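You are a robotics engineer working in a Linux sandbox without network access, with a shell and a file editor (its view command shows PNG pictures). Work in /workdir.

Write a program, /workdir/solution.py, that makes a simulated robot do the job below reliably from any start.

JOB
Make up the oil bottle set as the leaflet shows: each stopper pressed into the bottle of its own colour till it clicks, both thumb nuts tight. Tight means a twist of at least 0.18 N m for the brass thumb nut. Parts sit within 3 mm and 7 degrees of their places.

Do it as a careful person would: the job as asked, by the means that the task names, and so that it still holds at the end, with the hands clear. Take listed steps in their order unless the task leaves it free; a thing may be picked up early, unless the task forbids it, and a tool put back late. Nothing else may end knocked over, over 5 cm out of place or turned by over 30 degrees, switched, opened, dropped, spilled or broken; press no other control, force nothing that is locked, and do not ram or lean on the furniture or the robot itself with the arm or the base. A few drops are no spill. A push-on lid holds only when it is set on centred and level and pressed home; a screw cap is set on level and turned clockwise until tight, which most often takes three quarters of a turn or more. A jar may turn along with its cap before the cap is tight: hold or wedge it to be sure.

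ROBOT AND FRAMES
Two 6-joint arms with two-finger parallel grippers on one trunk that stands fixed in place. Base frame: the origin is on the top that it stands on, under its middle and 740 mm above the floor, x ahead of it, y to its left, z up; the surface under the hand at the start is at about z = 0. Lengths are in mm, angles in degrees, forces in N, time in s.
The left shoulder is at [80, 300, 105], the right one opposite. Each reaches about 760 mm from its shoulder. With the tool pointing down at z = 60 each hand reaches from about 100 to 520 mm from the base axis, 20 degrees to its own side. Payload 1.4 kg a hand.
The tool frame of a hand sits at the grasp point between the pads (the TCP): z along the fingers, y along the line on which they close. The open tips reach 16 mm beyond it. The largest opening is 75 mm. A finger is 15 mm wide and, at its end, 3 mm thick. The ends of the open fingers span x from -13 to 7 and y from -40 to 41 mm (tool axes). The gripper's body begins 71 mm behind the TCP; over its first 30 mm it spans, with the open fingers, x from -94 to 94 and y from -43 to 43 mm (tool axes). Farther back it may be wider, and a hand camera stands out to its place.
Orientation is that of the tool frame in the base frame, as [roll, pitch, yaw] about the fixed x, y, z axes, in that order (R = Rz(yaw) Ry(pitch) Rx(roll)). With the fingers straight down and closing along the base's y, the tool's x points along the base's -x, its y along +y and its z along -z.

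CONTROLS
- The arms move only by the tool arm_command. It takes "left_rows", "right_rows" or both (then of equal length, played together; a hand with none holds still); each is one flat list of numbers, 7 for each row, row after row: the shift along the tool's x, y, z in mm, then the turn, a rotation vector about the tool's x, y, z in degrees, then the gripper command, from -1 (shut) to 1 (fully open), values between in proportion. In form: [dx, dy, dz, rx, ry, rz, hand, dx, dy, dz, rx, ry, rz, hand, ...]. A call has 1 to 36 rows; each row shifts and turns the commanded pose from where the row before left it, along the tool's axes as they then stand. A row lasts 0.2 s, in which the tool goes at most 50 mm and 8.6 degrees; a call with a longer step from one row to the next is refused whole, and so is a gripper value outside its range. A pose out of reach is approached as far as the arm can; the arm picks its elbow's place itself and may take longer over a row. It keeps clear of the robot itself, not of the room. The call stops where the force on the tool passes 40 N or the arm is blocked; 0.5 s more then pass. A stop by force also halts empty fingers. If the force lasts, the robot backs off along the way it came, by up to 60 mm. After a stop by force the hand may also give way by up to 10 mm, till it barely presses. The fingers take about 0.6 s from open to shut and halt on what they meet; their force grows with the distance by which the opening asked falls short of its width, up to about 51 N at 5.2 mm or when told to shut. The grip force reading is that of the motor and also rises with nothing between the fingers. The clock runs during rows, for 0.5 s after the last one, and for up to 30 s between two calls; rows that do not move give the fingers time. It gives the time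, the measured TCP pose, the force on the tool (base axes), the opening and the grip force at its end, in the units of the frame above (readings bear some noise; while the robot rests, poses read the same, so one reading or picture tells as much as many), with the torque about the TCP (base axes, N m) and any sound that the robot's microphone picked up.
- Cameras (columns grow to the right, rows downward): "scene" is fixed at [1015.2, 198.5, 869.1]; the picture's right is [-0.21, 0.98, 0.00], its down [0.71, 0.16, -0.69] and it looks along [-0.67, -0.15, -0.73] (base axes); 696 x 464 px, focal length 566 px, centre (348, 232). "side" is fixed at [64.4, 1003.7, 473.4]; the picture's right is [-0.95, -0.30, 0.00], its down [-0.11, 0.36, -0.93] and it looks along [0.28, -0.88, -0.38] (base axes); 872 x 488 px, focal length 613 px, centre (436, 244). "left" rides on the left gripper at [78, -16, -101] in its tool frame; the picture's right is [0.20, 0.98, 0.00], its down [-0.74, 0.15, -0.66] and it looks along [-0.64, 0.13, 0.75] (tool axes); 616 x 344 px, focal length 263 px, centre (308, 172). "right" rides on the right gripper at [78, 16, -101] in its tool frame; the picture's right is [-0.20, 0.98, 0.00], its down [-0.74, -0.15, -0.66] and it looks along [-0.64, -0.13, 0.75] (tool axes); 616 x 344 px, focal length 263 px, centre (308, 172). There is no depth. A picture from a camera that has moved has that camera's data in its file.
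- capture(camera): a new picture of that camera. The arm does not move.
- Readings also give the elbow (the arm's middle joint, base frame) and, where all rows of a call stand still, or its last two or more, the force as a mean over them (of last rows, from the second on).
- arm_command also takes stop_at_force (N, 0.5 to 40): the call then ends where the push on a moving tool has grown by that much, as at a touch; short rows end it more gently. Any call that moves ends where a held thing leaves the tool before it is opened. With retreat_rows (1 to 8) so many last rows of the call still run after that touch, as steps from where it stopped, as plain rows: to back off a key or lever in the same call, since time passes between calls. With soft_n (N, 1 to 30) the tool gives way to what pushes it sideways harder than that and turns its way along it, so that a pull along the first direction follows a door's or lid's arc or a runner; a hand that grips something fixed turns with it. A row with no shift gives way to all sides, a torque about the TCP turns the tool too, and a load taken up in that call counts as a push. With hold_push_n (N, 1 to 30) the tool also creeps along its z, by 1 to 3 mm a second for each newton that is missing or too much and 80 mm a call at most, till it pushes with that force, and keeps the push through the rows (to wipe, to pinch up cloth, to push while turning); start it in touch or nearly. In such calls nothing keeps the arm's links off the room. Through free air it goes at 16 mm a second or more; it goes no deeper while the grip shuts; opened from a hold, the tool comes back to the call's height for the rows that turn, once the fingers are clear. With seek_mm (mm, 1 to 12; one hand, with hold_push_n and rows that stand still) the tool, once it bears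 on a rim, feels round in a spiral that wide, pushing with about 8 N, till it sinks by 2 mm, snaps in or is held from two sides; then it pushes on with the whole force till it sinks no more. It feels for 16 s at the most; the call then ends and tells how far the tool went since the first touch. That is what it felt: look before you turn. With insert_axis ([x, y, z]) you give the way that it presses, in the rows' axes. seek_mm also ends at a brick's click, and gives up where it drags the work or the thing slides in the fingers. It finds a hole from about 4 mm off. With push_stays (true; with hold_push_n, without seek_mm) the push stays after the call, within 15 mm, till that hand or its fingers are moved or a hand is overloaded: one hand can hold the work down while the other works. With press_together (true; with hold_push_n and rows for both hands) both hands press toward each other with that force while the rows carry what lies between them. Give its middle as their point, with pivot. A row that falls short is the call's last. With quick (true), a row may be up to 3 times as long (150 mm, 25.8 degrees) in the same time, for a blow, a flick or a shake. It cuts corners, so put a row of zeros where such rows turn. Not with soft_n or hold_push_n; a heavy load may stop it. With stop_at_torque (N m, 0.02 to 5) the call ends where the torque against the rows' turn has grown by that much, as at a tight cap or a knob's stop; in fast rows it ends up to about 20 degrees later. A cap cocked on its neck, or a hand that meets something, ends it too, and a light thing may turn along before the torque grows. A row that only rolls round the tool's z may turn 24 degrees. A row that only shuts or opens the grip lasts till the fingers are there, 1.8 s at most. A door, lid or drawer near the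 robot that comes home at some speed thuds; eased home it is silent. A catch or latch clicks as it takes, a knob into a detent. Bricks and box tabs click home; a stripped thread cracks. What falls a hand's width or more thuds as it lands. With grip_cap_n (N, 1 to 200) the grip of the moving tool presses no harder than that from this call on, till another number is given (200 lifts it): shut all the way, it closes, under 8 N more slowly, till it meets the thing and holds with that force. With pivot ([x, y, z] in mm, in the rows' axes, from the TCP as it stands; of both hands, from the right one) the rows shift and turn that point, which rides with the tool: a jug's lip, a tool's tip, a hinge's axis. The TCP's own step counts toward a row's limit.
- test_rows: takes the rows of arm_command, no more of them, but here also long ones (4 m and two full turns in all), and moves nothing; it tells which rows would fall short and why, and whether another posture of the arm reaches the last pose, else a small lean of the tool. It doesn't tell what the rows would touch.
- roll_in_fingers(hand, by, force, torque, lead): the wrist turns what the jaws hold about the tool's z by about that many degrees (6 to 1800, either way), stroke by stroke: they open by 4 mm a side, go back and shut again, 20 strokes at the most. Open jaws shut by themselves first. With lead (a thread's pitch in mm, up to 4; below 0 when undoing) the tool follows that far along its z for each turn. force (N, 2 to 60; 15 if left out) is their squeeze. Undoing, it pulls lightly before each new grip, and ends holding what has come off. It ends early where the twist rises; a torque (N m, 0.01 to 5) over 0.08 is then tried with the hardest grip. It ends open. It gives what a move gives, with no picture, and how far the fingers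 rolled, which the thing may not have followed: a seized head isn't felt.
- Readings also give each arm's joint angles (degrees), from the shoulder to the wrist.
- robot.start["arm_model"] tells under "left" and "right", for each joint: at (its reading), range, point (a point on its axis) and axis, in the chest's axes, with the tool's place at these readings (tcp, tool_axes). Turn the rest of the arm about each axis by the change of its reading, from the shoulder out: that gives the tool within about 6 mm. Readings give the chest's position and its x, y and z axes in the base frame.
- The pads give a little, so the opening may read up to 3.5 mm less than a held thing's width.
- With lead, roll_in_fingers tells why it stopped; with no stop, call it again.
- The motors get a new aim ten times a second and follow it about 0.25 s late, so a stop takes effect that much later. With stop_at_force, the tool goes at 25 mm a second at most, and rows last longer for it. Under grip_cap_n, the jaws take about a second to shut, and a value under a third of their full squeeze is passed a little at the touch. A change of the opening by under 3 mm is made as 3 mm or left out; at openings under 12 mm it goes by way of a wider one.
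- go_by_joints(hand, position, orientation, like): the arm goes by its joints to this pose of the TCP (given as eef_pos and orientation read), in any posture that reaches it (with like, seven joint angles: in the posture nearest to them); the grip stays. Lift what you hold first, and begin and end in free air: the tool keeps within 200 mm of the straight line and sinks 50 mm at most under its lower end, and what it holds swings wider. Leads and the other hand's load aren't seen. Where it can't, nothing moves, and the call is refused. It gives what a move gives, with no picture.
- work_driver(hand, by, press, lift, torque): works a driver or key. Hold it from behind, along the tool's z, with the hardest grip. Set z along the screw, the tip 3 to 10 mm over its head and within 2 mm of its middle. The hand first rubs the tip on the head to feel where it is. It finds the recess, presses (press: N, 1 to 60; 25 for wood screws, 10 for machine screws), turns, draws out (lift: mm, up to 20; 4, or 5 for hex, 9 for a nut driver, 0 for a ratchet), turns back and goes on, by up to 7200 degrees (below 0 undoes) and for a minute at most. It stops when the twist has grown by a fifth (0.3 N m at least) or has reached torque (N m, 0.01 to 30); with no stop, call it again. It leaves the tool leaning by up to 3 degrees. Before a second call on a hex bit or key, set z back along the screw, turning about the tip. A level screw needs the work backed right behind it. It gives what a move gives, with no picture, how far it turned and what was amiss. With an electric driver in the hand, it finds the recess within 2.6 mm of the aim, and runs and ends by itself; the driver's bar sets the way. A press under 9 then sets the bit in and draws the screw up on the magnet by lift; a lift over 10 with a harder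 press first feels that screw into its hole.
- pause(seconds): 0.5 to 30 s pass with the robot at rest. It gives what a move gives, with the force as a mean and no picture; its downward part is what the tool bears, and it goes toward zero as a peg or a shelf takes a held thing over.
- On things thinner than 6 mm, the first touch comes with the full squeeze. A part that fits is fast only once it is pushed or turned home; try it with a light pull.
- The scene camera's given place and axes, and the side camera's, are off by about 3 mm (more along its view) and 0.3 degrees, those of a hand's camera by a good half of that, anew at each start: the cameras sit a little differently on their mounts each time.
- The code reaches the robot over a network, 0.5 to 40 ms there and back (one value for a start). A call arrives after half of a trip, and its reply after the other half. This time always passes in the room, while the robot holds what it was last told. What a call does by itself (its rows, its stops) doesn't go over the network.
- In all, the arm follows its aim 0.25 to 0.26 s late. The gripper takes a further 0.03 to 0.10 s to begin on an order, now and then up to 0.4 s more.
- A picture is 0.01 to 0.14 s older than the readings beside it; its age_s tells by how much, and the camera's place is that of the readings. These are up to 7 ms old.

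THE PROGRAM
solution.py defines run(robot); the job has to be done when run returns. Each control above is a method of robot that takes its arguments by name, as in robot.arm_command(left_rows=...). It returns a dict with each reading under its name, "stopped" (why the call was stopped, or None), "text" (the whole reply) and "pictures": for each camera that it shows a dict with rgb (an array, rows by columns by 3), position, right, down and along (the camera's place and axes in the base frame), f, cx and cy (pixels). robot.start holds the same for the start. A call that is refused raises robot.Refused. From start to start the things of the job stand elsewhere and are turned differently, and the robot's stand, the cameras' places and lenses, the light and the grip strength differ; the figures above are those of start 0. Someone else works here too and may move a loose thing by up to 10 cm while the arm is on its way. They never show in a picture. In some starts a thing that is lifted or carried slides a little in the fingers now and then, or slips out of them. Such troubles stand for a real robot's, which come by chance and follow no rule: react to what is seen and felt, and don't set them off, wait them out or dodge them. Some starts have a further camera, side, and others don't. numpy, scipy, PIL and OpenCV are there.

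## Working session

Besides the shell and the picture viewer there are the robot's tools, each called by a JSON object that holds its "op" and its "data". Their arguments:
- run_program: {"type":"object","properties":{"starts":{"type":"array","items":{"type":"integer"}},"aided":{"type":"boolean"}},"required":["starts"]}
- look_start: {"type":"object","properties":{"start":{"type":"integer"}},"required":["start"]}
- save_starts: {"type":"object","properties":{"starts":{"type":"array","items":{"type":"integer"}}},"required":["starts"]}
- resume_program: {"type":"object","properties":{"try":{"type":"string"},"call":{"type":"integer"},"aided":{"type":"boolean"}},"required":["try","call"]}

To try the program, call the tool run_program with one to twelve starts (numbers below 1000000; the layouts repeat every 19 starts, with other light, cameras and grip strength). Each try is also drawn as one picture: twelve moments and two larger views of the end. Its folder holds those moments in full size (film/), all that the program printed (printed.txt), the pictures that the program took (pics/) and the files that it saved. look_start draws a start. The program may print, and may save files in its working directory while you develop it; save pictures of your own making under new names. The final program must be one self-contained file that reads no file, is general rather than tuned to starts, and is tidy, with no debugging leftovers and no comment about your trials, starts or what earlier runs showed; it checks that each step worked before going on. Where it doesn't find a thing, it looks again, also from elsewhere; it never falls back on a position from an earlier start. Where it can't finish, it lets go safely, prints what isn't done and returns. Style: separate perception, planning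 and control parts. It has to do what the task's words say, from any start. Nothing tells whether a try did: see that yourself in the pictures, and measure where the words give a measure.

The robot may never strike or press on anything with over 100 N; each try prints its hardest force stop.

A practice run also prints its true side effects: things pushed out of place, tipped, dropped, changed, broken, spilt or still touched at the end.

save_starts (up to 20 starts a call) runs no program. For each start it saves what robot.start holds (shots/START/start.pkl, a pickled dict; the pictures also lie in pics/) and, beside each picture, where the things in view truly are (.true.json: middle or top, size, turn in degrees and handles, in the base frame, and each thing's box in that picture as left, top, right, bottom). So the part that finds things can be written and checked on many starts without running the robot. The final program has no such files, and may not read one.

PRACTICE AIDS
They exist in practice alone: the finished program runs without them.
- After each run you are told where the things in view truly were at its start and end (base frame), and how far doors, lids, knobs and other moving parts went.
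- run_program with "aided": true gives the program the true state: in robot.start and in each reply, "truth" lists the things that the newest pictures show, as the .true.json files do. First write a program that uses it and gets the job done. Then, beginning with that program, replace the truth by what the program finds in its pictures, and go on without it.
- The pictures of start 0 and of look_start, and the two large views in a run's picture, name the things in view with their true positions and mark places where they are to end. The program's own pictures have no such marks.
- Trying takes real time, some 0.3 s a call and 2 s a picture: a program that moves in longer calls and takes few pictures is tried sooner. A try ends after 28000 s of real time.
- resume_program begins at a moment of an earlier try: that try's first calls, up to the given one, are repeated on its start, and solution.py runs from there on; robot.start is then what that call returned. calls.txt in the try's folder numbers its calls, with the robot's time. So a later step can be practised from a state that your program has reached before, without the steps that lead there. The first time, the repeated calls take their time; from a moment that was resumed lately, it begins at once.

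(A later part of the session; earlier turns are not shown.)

```bash
cd /workdir; ls; ls src dev; wc -l src/*; ls runs | tail -30
```

```text
dev
pics
runs
shots
solution.py
src
start0
v
dev:
__pycache__
an1.py
base0.py
boxpose.py
bp2.pkl
bp4.pkl
bp5.pkl
build.py
by1.py
cams.pkl
cfg.py
col.pkl
col1.py
crop.py
cuts.py
dbg.py
det1.py
dump.py
dv.py
e1.py
e2.py
e3.py
e4.py
ed.py
err1.py
err2.py
ev_old.py
exp.py
fit1.py
fit2.py
fl.py
fl2.py
fs1.py
fs2.py
fs3.py
fz1.py
fz2.py
g1.py
g2.py
g3.py
h1.py
kin0.py
lay.pkl
lay.py
lb1.py
lg1.py
lg2.py
lib.py
lt.py
m.py
mishap.py
mock.py
mont.py
mv.py
nb.py
notes.pkl
ortho.py
ov.py
par.json
pd1.py
pj.py
pl.py
plot.py
pr1.py
pr2.py
pr3.py
pr4.py
pr5.py
pr6.py
pr7.py
pr8.py
px.py
px2.py
px3.py
q1.py
q2.py
q3.py
q4.py
r69.py
rec.py
rp.py
sc.pkl
sc1.py
sc2.py
sc3.py
sh.py
sh2.py
shapes1.py
shapes2.py
sim.py
sm.py
sv.py
sw1.py
t1.py
t2.py
t3.py
t4.py
t5.py
t6.py
t7.py
t8.py
th.py
tmp_paint.py
tr.py
w1.py
why.py
z2.py
z3.py
z4.py
zo.py

src:
a_head.py
b_shapes.py
c_arm.py
d_belief.py
e_vision.py
f_world.py
g_plan.py
g_quest.py
h_control.py
j_job.py
k_flow.py
   110 src/a_head.py
   343 src/b_shapes.py
   151 src/c_arm.py
   194 src/d_belief.py
   346 src/e_vision.py
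   552 src/f_world.py
   213 src/g_plan.py
   521 src/g_quest.py
   134 src/h_control.py
   403 src/j_job.py
   289 src/k_flow.py
  3256 total
040_start52
040_start53
040_start54
040_start55
041_start1000
041_start1001
041_start1002
041_start1003
042_start1000
042_start1002
043_start1000
044_start1000
044_start1002
045_start1000
046_start1004
046_start1005
046_start1006
046_start1007
046_start1008
046_start1009
046_start1010
046_start1011
047_start1005
047_start1010
047_start1012
047_start1013
047_start1014
047_start1015
047_start1016
047_start1017
```

```bash
cd /workdir; cat src/j_job.py
```

```text
# ======================================================================
# Control: moving about, taking and setting down
# ======================================================================
PRESSES = (11, 15, 19, 23, 27, 31)


class Worker:
    """One arm with its hand and camera, and the simple things that it can do.

    low: whether the hand is down at its work.
    clumsy: whether it holds a thing so badly that this is best put down and taken anew."""

    def __init__(self, robot, world, arm, crew):
        self.world, self.arm, self.crew = world, arm, crew
        self.hand, self.low = Hand(robot, world, arm), False
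        self.origin, self.width, self.clumsy = None, None, False

    def partner(self):
        return self.crew[self.world.partner(self.arm)]

    def load(self):
        return next((thing for thing in self.world.known() if thing.parent is self.arm), None)

    def go(self, goal, width=None):
        """Goes to joint angles by a free way, after the other arm has parked."""
        self.partner().park()
        self.move(goal, width)

    def park(self):
        if joint_distance(self.arm.joints, parking(self.arm.side)) > 3 * RAD:
            self.move(parking(self.arm.side))

    def move(self, goal, width=None):
        """Goes to joint angles by a free way, and opens the fingers there."""
        space = Planner(self.world).space(self.arm, self.arm.opening, self.load(), True,
                                          [self.world.partner(self.arm).joints])
        way = find_way(space, self.hand.joints(), goal) if joint_room(goal) > -0.5 * RAD else None
        if way is None:
            raise NoWay("no free way for the %s arm" % self.arm.name)
        self.hand.travel(way, 0.7 if self.load() else 1.0)
        if width and width != self.hand.width:
            self.hand.grip(width)

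    def up(self, tool):
        return UP if self.load() else way_up(tool)

    def over(self, tool, least, most):
        """The joint angles that hold the tool as high over a pose as is handy."""
        heights = np.linspace(most, least, 8)
        joints = self.arm.joints_to(moved(tool, np.outer(heights, self.up(tool))))
        return joints[np.argmax(np.minimum(joint_room(joints), 1.5 * RAD))]

    def line(self, tool, start, end, step):
        """The joint angles, a row apart, on the way up through a tool pose."""
        heights = np.linspace(start, end, int(abs(end - start) / step) + 2)[1:]
        joints = self.arm.joints_to(moved(tool, np.outer(heights, self.up(tool))))
        joints = joints[joint_room(joints) > -1.5 * RAD]
        if not len(joints):
            raise Setback("that is out of the %s arm's reach" % self.arm.name)
        return within_range(joints, 0.3 * RAD)

    def hover(self, tool, height):
        self.hand.settle(self.line(tool, height + 1, height, 9)[-1])

    def rise(self, least, most):
        """Lifts the tool."""
        tool, self.low = self.arm.where(), False
        top = np.linalg.norm((self.arm.tool_at(self.over(tool, least, most)) - tool)[:3, 3])
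        self.hand.glide(self.line(tool, 0, np.nan_to_num(top, nan=least), 6), shake=0.8)

    def sight(self, *things, nudges=(0, 3, 10), everywhere=False):
        """Looks at things through the cameras that are near them, and through the others if one
        isn't seen.  Gives for each a fit, False if it is missing, or None without a good view."""
        world, own = self.world, self.arm.name
        names = [name for name in world.cameras if name != own and world.faces(name, things[-1])]
        near = [own] + [name for name in names if everywhere or world.faces(name, things[-1], 420)]
        far, extras = [name for name in names if name not in near], max(0, 3 - len(things))
        fits = world.look(near, *things, extras=extras, nudges=nudges)
        if far and not all(fits):
            others = world.look(far, *things, extras=extras, nudges=nudges)
            fits = [fit if fit or other is None else other for fit, other in zip(fits, others)]
        return fits

    def watch(self, points, postures):
        """Takes the idle hand's camera to where it sees the other hand's work from the side."""
        goal = Planner(self.world).vantage(self.arm, points, postures)
        if goal is not None:
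            with contextlib.suppress(NoWay):
                self.move(goal, 75)

    def view(self, points, near, distance, **wishes):
        """Takes the hand's camera to where it sees these points; tells whether it could."""
        held, planner = self.load(), Planner(self.world)
        space = planner.space(self.arm, self.arm.opening if held else 75, held, True)
        goal = planner.viewpoint(space, points, near, distance, **wishes)
        if goal is not None:
            self.go(goal, None if held else 75)
        return goal is not None

    def examine(self, thing, near):
        """Has a close look at a thing from a little way off these joint angles."""
        axis = thing.where()[:3, 2] * (1, 1, 0)
        if not self.view(thing.points(), near, 170 + thing.kind.size / 2, shunned=axis):
            return
        world, family = self.world, [*thing.carriers(), thing]
        if len(family) == 1 and thing.kind.size < 150:
            if world.recheck(self.arm.name, thing) is not False:
                return
        elif self.sight(*family, nudges=(0, 3, 12, 45))[-1]:
            return
        elif len(family) > 1:
            fit = world.look([self.arm.name], *family)[-1]
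            world.judge(world.pictures[0], thing, fit)
        raise Setback("the %s isn't where it was" % thing.name)

    def reach(self, move):
        """Brings the open fingers round a thing; gives the tool's pose in the thing's axes."""
        try:
            return self.approach(move)
        except Setback:
            move.thing.fumbles.append((self.arm, move.thing.where() @ move.hold))
            raise

    def approach(self, move):
        arm, thing, hand = self.arm, move.thing, self.hand
        lift, first = grasps_of(thing.name).lift, thing.where()

        def tool():
            spin = yaw_of(inverse(thing.where()) @ first) if thing.kind.turns == 4 else 0
            return thing.where() @ turn(2, spin) @ move.hold

        hand.grip(move.width + 2 * move.spare)
        self.go(self.over(tool(), lift, lift + 20))
        for attempt in range(4):
            if not self.sight(*thing.carriers()[-1:], thing)[-1]:
                if thing.parent is None and is_loose(thing):
                    self.world.recheck(arm.name, thing)
                raise Setback("the %s isn't where it was" % thing.name)
            aside = np.cross((tool() - arm.where())[:3, 3], self.up(tool()))
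            if attempt and np.linalg.norm(aside) < 1.5:
                break
            self.hover(tool(), lift - 4)
        self.low, self.width = True, move.width
        hand.glide(self.line(tool(), lift - 4, 0, 4), shake=1.0)
        self.world.look([arm.name], thing, extras=1)
        self.close_in(tool(), thing)
        return inverse(thing.where()) @ tool()

    def close_in(self, tool, thing):
        """Goes the last bit to a tool pose.  The table may hold a slanting hand up by its lower
        finger; the hand gets deeper with the fingers less open."""
        arm, up = self.arm, way_up(tool)
        balls = hand_balls(arm.side, round(arm.opening))
        sunk = max(0, (balls[:, 3] - carry(tool, balls[:, :3])[:, 2]).max())
        if np.linalg.norm((tool - arm.where())[:3, 3]) > 1.5:
            if sunk > 3:
                self.hand.grip(self.width + 4)
            self.hand.settle(self.line(tool, 1, 0, 9)[-1], strength=0.7)
        off = (arm.where() - tool)[:3, 3]
        say("  off", off, "sunk %.1f" % sunk)
        off -= up / up[2] * np.clip(off[2], 0, 1.3 * sunk)
        if np.linalg.norm(off / (4, 4, 7.5)) > 1:
            raise Setback("the %s hand doesn't get to the %s" % (arm.name, thing.name))

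    def take(self, move):
        """Picks a thing up."""
        thing, lift = move.thing, grasps_of(move.thing.name).lift
        hold = self.reach(move)
        self.origin = thing.parent, thing.pose, thing.freedom
        self.clumsy = step_between(self.arm.where(), thing.where() @ hold)[5] > 7
        self.world.note_grasp(self.arm, thing, hold)
        self.hand.grip(0)
        say("gripped", thing.name, "opening", self.arm.opening)
        self.hand.weight = thing.kind.weight
        self.rise(lift, lift + 15)
        self.check_hold(thing)

    def holds(self):
        return -4.5 < self.arm.opening - self.width < 5

    def check_hold(self, thing, *others, everywhere=False, slip=7):
        """Measures a held thing, which may have slipped by some mm, and other things beside it."""
        if not self.holds():
            raise Setback("the %s isn't in the fingers" % thing.name)
        seen = self.sight(*others, thing, nudges=(0, 2, slip), everywhere=everywhere)
        if others and not any(seen[:-1]):
            raise Setback("the %s isn't where it was" % others[-1].name)

    def open_up(self):
        self.hand.weight = 0.0
        self.hand.glide(self.hand.joints()[None], shake=0.7)
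        self.hand.grip(self.width + 2 * NARROW + 1)

    def let_go(self, seat):
        """Opens the fingers and notes the thing as lying in its seat."""
        self.open_up()
        self.world.note_release(seat.holder, seat, seat.spin)

    def withdraw(self):
        """Makes ready for a new attempt: notes what has left the fingers and lifts the hand."""
        thing = self.load()
        if thing and not self.holds():
            self.hand.weight = 0.0
            thing.fumbles.append((self.arm, self.arm.where()))
            parent, pose, freedom = self.origin
            if parent and np.linalg.norm((parent.where() @ pose - thing.where())[:2, 3]) < 15:
                thing.put(parent, pose, 9 * freedom, freedom)
            else:
                self.world.lose(thing)
        if self.low:
            if not self.load():
                self.open_up()
            self.rise(30, 65)

    def press(self):
        """Presses down what the fingers hold, harder stroke by stroke; tells whether it clicked."""
        stroke = np.array([0.25, 0.5, 0.75, 0.92, 1, 1, 1, 0.7, 0.35, 0])
        joints = np.tile(self.hand.joints(), (len(stroke), 1))
        for force in PRESSES:
            self.hand.sounds = []
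            self.hand.glide(joints, shake=0.5, push=force * stroke)
            say("  pressed", force, self.hand.sounds, self.arm.reading[:3, 3], self.arm.force)
            if {"snap", "click"} & set(self.hand.sounds):
                return True
        return False


class Screwing:
    """Turns a nut clockwise on its stud, the hand swinging round it stroke by stroke."""

    TIGHT, PUSH = 0.18, 8.0

    def __init__(self, worker, seat, move, span):
        self.worker, self.arm, self.hand = worker, worker.arm, worker.hand
        self.seat, self.move, self.span, self.nut = seat, move, span, move.thing

    def joints(self, start, end):
        angles = np.linspace(start, end, int(abs(end - start) / (7.5 * RAD)) + 2)[1:]
        tools = self.nut.where() @ turn(2, -angles) @ self.move.hold
        return within_range(self.arm.joints_to(tools))

    def grip(self, force):
        self.hand.grip(0, force)
        if not self.worker.holds():
            raise Setback("the nut isn't in the fingers")

    def run_down(self, angle):
        """One stroke with a light grip, which slips once the nut is down."""
        self.grip(LIGHT_GRIP)
        self.hand.glide(self.joints(0, angle), shake=0.4, push=1.5)
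        self.swing_back(angle)

    def tighten(self):
        """One stroke with a hard grip, in short steps, bearing down so that the caddy stays put.
        Gives the angle turned, or None once the nut has borne well over the twist that makes it
        tight: briefly a lot more, or somewhat more for long."""
        self.grip(HARDEST_GRIP)
        angle, strained, twists = 0.0, 0.0, [0.0] * 4
        while angle < self.span - 3 * RAD:
            step = (3 if twists[-1] < 0.7 * self.TIGHT else 1.5) * RAD
            angle += step
            twists.append(self.hand.twist(self.joints(angle, angle)[0], self.PUSH))
            say("   twist %.1f T %.2f" % (angle / RAD, twists[-1]), self.arm.force, probe(self))
            borne = np.mean(twists[-4:]) / self.TIGHT
            strained += step * (borne > 1.35)
            if borne > 1.8 or min(twists[-2:]) > 2.3 * self.TIGHT or strained > 30 * RAD:
                return None
        return angle

    def swing_back(self, angle):
        world, nut, move = self.worker.world, self.nut, self.move
        self.hand.glide(self.joints(angle, angle), shake=0.4)
        self.hand.grip(move.width + 2 * move.spare)
        self.seat.turned += angle / (2 * np.pi)
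        world.note_turn(nut, self.seat, angle)
        self.hand.glide(self.joints(angle, 0), shake=0.8)
        if not self.worker.sight(world["caddy"], world["handle"], nut, nudges=(0, 3))[-1]:
            raise Setback("the nut isn't where it was")
        say("  stroke %.1f" % self.seat.turned, nut.pose[:3, 3], world["handle"].pose[:3, 3])
        if np.linalg.norm((nut.where() @ move.hold - self.arm.where())[:3, 3]) > 1.5:
            self.hand.settle(self.joints(0, 0)[0], strength=0.7)

    def carry_out(self):
        """Tells whether the nut came tight."""
        self.worker.reach(self.move)
        while (left := THREAD_LENGTH / THREAD_PITCH - self.seat.turned) > 0.06:
            self.run_down(min(self.span, 2 * np.pi * left))
        for _ in range(int(4 * np.pi / self.span) + 1):
            angle = self.tighten()
            if angle is None:
                return True
            self.swing_back(angle)
        return False


class Insertion:
    """Brings a held thing down into its seat, by eye and by feel."""

    PECKS = 14

    def __init__(self, worker, thing, seat, spin):
        self.worker, self.world, self.arm, self.hand = worker, worker.world, worker.arm, worker.hand
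        self.thing, self.seat, self.spin, self.aside = thing, seat, spin, np.eye(4)
        support = seat.support
        self.supports = [*support.carriers(), support, *seat.beside] if support else []
        self.planned = self.tool()

    def goal(self):
        return self.seat.place() @ self.aside @ self.spin

    def tool(self):
        return self.goal() @ inverse(self.thing.pose)

    def above(self):
        return self.worker.over(self.tool(), self.seat.lift, self.seat.lift + 18)

    def offsets(self):
        """How far points all over the thing lie from where they are to go."""
        points = self.thing.points()
        return points - carry(self.goal() @ inverse(self.thing.where()), points)

    def height(self):
        return self.offsets()[:, 2].mean()

    def miss(self):
        return np.linalg.norm(self.offsets()[:, :2], axis=1).max()

    def look(self, **options):
        self.worker.check_hold(self.thing, *self.supports, **options)
        say("   miss", step_between(self.goal(), self.thing.where()) * DEG, "F", self.arm.force)
        turned = np.linalg.norm(step_between(self.planned, self.tool())[:3])
        if self.seat.support and turned > 9 * RAD:
            raise Setback("the %s has turned in the fingers" % self.thing.name)

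    def call_witness(self):
        """Has the other hand's camera watch, as one camera tells little about depth."""
        gate = self.seat.gates[0]
        postures = self.arm.joints_to(moved(self.tool(), np.outer((gate + 4, 0, gate + 50), UP)))
        if not np.isfinite(postures[0]).all():
            return
        postures = postures[np.isfinite(postures).all(1)]
        if self.seat.is_pressed():
            postures = np.vstack([postures, self.hand.led(postures[:2], PRESSES[-1])])
        points = self.thing.points() - self.offsets()
        points = np.vstack([points + (gate + 4) * UP, points[::2] + (gate - 10) * UP])
        self.worker.partner().watch(points, postures)

    def lower(self, end, step):
        self.hand.glide(self.worker.line(self.tool(), self.height(), end, step))

    def align(self, height):
        for _ in range(3):
            self.worker.hover(self.tool(), height)
            self.look()
            if self.miss() < self.seat.play + 0.5:
                break

    def pattern(self, number):
        """How far aside to aim in this try: not at all at first, then along a widening spiral."""
        radius = (self.seat.play + 0.4) * np.sqrt(max(number - 1, 0))
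        twist = np.sin(4.1 * number) * radius / self.thing.kind.size * (self.thing.kind.turns < 24)
        return shift(radius * np.cos(2.4 * number), radius * np.sin(2.4 * number)) @ turn(2, twist)

    def pass_gate(self, gate):
        """Gets the thing past one rim.  Where it bears on it, it is lifted and aimed anew."""
        over = gate + 4
        for number in range(self.PECKS):
            if not over - 1.5 < self.height() < over + 5:
                self.lower(over, 5)
            self.aside = self.pattern(number)
            if number or gate == self.seat.gates[0]:
                self.align(over)
            self.lower(max(gate - 9, -2), 1.3)
            self.world.note_touch(self.arm)
            if self.height() < gate - 4:
                self.look()
            say("  gate", gate, number, "height %.1f" % self.height())
            if self.height() < gate - 4:
                self.aside = np.eye(4)
                return self.world.note_inside(self.thing, self.seat)
            over = np.clip(self.height(), gate, gate + 6) + 4
            self.world.note_bump(self.thing, self.seat)
        self.worker.clumsy = True
        raise Setback("the %s doesn't go in" % self.thing.name)

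    def carry_out(self):
        self.worker.go(self.above())
        self.seat.assign(self.thing, self.spin)
        if self.seat.gates:
            self.call_witness()
        self.look(everywhere=bool(self.supports))
        self.worker.low = True
        for gate in self.seat.gates:
            self.pass_gate(gate)
        rests = self.seat.support and not self.seat.early
        self.lower(self.seat.early - (4.5 if rests else 2), 3.5)
        self.world.note_touch(self.arm)
        self.look(slip=2 if self.seat.is_pressed() else 7)
        height = self.height() - self.seat.early
        say("  down %.1f" % height)
        if height > 7 or rests and (height < -3 or self.miss() > 5):
            self.worker.clumsy = True
            raise Setback("the %s doesn't come to rest in its place" % self.thing.name)
```

```bash
cd /workdir; cat src/k_flow.py
```

```text
# ======================================================================
# Control: the job as a whole
# ======================================================================
class Job:
    """Fills the seats in the leaflet's order and mends what goes wrong on the way."""

    def __init__(self, robot):
        self.world = World(robot)
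        self.crew = {}
        self.crew.update({arm: Worker(robot, self.world, arm, self.crew)
                          for arm in self.world.arms.values()})
        self.seats, self.label_votes = seats_of(self.world), 0.0

    def unfold(self):
        """Lifts both hands clear of the table, whatever stands on it."""
        for arm, worker in self.crew.items():
            joints = worker.hand.joints() - (0, 25 * RAD, 0, 0, 0, 0)
            worker.hand.travel([joints, parking(arm.side)])

    def inspect(self, name):
        picture = self.world.inspect(name, self.seats)
        if self.world["caddy"].found and abs(self.label_votes) < 1.9:
            self.label_votes += self.world.label_votes(picture)

    def look_round(self):
        """Inspects the table through the fixed cameras and those of the empty hands."""
        for name in self.world.cameras:
            if name not in SIDES:
                self.inspect(name)
        for arm, worker in self.crew.items():
            with contextlib.suppress(NoWay):
                if not self.carrier():
                    worker.go(lookout(arm.side), 75)
                    self.inspect(arm.name)

    def look_at(self, points, distance):
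        """Inspects some points from well above, through the nearer hand's camera."""
        place = points.mean(0)
        workers = self.carrier()[:1] if self.carrier() else self.crew.values()
        for worker in sorted(workers, key=lambda worker: -worker.arm.side * place[1]):
            with contextlib.suppress(NoWay):
                if worker.view(points, facing(worker.arm.side, place), distance, lowest=200):
                    return self.inspect(worker.arm.name)

    def verify(self):
        """Has a closer look at the things that were seen only from afar."""
        for thing in self.world.known() * 2:
            if thing.found and not thing.sure and thing.checks < 2 and thing.name != "leaflet":
                say("verify", thing.name, thing.middle())
                thing.checks += 1
                self.look_at(thing.points(), 300)

    def search(self, wanted, views):
        """Looks where the table is least known, until none of the wanted things is missing."""
        self.verify()
        for _ in range(views):
            if not wanted():
                break
            say("search", [thing.name for thing in self.world.things if not thing.found])
            points = self.world.unseen_place()
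            self.look_at(points, 330)
            self.world.coverage += 0.1 * (cdist(GROUND, points).min(1) < 50)
            self.verify()

    def survey(self):
        """Finds all things, and tells the caddy's front from its back."""
        world, caddy = self.world, self.world["caddy"]
        self.look_round()
        self.search(lambda: any(not thing.found for thing in world.things), 12)
        for side in (-1, 1) * 2:
            if caddy.found and abs(self.label_votes) < 1.9:
                wall = corners((-40, 75 * side, 20), (40, 90 * side, 30))
                self.look_at(carry(caddy.where(), wall), 280)
        if abs(self.label_votes) < 0.5:
            raise Setback("the caddy's label hasn't been seen")
        if self.label_votes < 0:
            world.belief.recast(caddy, turn(2, np.pi))
        self.label_votes = np.inf

    def spares(self, name):
        """The known things of a name that haven't been seated."""
        seated = [seat.holder for seat in self.seats if seat.is_filled()]
        return [thing for thing in self.world.known() if thing.name == name and thing not in seated]

    def fetch(self, plan):
        """Plans a move, has a close look at its thing, plans anew and picks the thing up."""
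        move, examined = plan(), []
        while np.isfinite(move.cost):
            worker, thing = self.crew[move.arm], move.thing
            if (worker, thing) in examined:
                say("==", thing.name, worker.arm.name, "%.1f" % move.cost, "to", move.seat.support and move.seat.support.name, move.seat.pose[:3, 3], "hold", step_between(np.eye(4), move.hold @ inverse(POINTING_DOWN)) * DEG)
                worker.take(move)
                return worker, thing, move.seat
            lift, seen = grasps_of(thing.name).lift, thing.where()
            worker.examine(thing, worker.over(seen @ move.hold, lift, lift + 20))
            examined.append((worker, thing))
            change = np.abs(step_between(seen, thing.where()))
            if move.seat.support or (change > [0.1] * 3 + [8] * 3).any():
                move = plan()
        raise NoWay("no way found to take the next part to its place")

    def reconsider(self, name):
        """Has another look round the spare things of a name, for what only seems in the way."""
        world = self.world
        for thing in self.spares(name):
            self.look_at(thing.points(), 260)
        for thing in world.known():
            if thing.parent is None and not thing.sure and thing.name != "leaflet":
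                world.refute(thing)
        self.search(lambda: any(thing.met and not thing.found for thing in world.things), 3)

    def deliver(self, worker, thing, seat):
        """Sets a held thing into a seat, or on the table if that can't be reached as it is held."""
        cost, spin = Planner(self.world).setting(worker.arm, thing, seat)
        if seat.support and np.isfinite(cost):
            worker.examine(seat.support, Insertion(worker, thing, seat, spin).above())
            cost, spin = Planner(self.world).setting(worker.arm, thing, seat)
        if not np.isfinite(cost):
            return self.put_aside(worker, thing, seat if seat.support else None)
        Insertion(worker, thing, seat, spin).carry_out()
        lift = grasps_of(thing.name).lift
        try:
            seat.fast = seat.is_pressed() and worker.press()
        finally:
            worker.let_go(seat)
        worker.rise(lift, lift + 20)
        if seat.support is None:
            self.world.recheck(worker.arm.name, thing, 0)
        elif worker.sight(*thing.carriers(), thing, nudges=(0, 3))[-1] is False:
            say("released unseen", thing.name)
            self.confirm(worker, thing)

    def confirm(self, worker, thing):
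        """Looks from other sides for a thing that didn't show in its seat."""
        for _ in range(3):
            with contextlib.suppress(Setback):
                return worker.examine(thing, worker.hand.joints())
            if not thing.found:
                raise Setback("the %s isn't in its place" % thing.name)

    def put_aside(self, worker, thing, seat=None):
        """Sets a held thing on the table: a part where it suits, the caddy where it stood."""
        planner, stood = Planner(self.world), Seat(thing.name, None, worker.origin[1])
        if thing.name == "caddy" and np.isfinite(planner.setting(worker.arm, thing, stood)[0]):
            thing.fumbles.append((worker.arm, stood.pose @ inverse(thing.pose)))
            return self.deliver(worker, thing, stood)
        spot = planner.resting_place(worker.arm, thing, seat)
        if spot is None:
            raise Setback("no place found to put down the %s" % thing.name)
        self.deliver(worker, thing, spot)

    def carrier(self):
        """The worker that holds a thing, and that thing; or None."""
        laden = [(worker, worker.load()) for worker in self.crew.values() if worker.load()]
        return laden[0] if laden else None

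    def place_caddy(self):
        """Moves the caddy to where both arms can work on it, if need be."""
        caddy, left = self.world["caddy"], [seat for seat in self.seats if not seat.is_filled()]
        if self.carrier():
            self.put_aside(*self.carrier())
        stand = Planner(self.world).better_stand(left)
        if stand is None:
            return
        say("stand", stand.pose[:3, 3], yaw_of(stand.pose) / RAD)
        for thing in Planner(self.world).in_the_way(stand.pose, 16):
            self.deliver(*self.fetch(lambda: Planner(self.world).clearing(thing, stand)))
        self.deliver(*self.fetch(lambda: Planner(self.world).direct(caddy, stand)))

    def fill(self, seat):
        """Brings a thing into a seat, by way of the table if need be."""
        for _ in range(5):
            for distance in (200, 260):
                if seat.is_in_doubt() and seat.support in self.world.known():
                    self.look_at(carry(seat.place(), seat.holder.kind.bounds), distance)
            self.search(lambda: not self.world["caddy"].found
                        or not (seat.is_filled() or self.spares(seat.name)), 10)
            if seat.is_filled():
                return
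            if not self.world["caddy"].found or not self.spares(seat.name):
                raise Setback("the caddy or the %s can't be found" % seat.name)
            if self.carrier():
                worker, thing, goal = *self.carrier(), seat
                worker.check_hold(thing)
            else:
                worker, thing, goal = self.fetch(
                    lambda: Planner(self.world).next_move(self.spares(seat.name), seat))
            if thing.name != seat.name:
                self.put_aside(worker, thing)
            elif worker.clumsy and is_loose(thing) and goal is seat:
                self.put_aside(worker, thing, seat)
            else:
                self.deliver(worker, thing, goal)
        if not seat.is_filled():
            raise Setback("the %s isn't in its place yet" % seat.name)

    def fasten(self, seat):
        """Screws a seated nut tight, or presses a seated stopper home."""
        thing, planner = seat.holder, Planner(self.world)
        move, span = planner.swing(thing) if seat.name == "nut" else (planner.regrip(thing), 0)
        if not np.isfinite(move.cost):
            raise Setback("no way found to get at the %s" % thing.name)
        say("== fasten", thing.name, move.arm.name, "%.1f" % move.cost, span / RAD)
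        worker = self.crew[move.arm]
        worker.examine(thing, worker.over(thing.where() @ move.hold, 24, 44))
        if span:
            seat.fast = Screwing(worker, seat, move, span).carry_out()
        else:
            worker.reach(move)
            worker.hand.grip(0)
            seat.fast = worker.holds() and worker.press()
        worker.withdraw()
        if not seat.fast:
            thing.fumbles.append((move.arm, thing.where() @ move.hold))
            raise Setback("the %s isn't fast" % thing.name)

    def complete(self, seat):
        try:
            self.fill(seat)
        except NoWay:
            self.clear_away()
            self.reconsider(seat.name)
            raise
        if not seat.is_done():
            self.fasten(seat)

    def review(self):
        """Parks the hands and looks over the finished set once more."""
        caddy = self.world["caddy"]
        self.look_at(caddy.points(), 300)
        self.clear_away()
        self.look_round()
        if not caddy.found:
            raise Setback("the caddy isn't where it was")

    def clear_away(self):
        """Lifts the hands off their work and parks those that are empty."""
        for worker in self.crew.values():
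            worker.withdraw()
        for name in self.world.cameras:
            if name not in SIDES and self.world["caddy"].found:
                self.world.look([name], self.world["caddy"], nudges=(0, 3, 12, 45))
        for worker in self.crew.values():
            if not worker.load():
                worker.park()

    def attempt(self, step, *arguments):
        """Does a step, again after a setback; tells whether it worked."""
        for tries in range(7):
            try:
                if tries:
                    self.clear_away()
                    self.look_round()
                step(*arguments)
                return True
            except (Setback, self.world.robot.Refused, np.linalg.LinAlgError) as setback:
                print("Setback:", setback)
                say("SETBACK", setback)
        return False

    def open_seats(self):
        return [seat for seat in self.seats if not seat.is_done()]

    def perform(self):
        self.unfold()
        if not self.attempt(self.survey):
            return
        self.attempt(self.place_caddy)
        for _ in range(2 * len(self.seats)):
            if not self.open_seats() or not self.attempt(self.complete, self.open_seats()[0]):
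                break
        self.attempt(self.review)

    def leave(self):
        """Puts down what a hand still holds, and parks the hands."""
        if self.carrier():
            self.put_aside(*self.carrier())
        self.clear_away()


def run(robot):
    job = Job(robot)
    job.perform()
    job.attempt(job.leave)
    for seat in job.open_seats():
        lack = "fast" if seat.is_filled() else "in place"
        print("Not done: the %s isn't %s." % (seat.name, lack))
    if not job.open_seats():
        print("The set is made up.")
```

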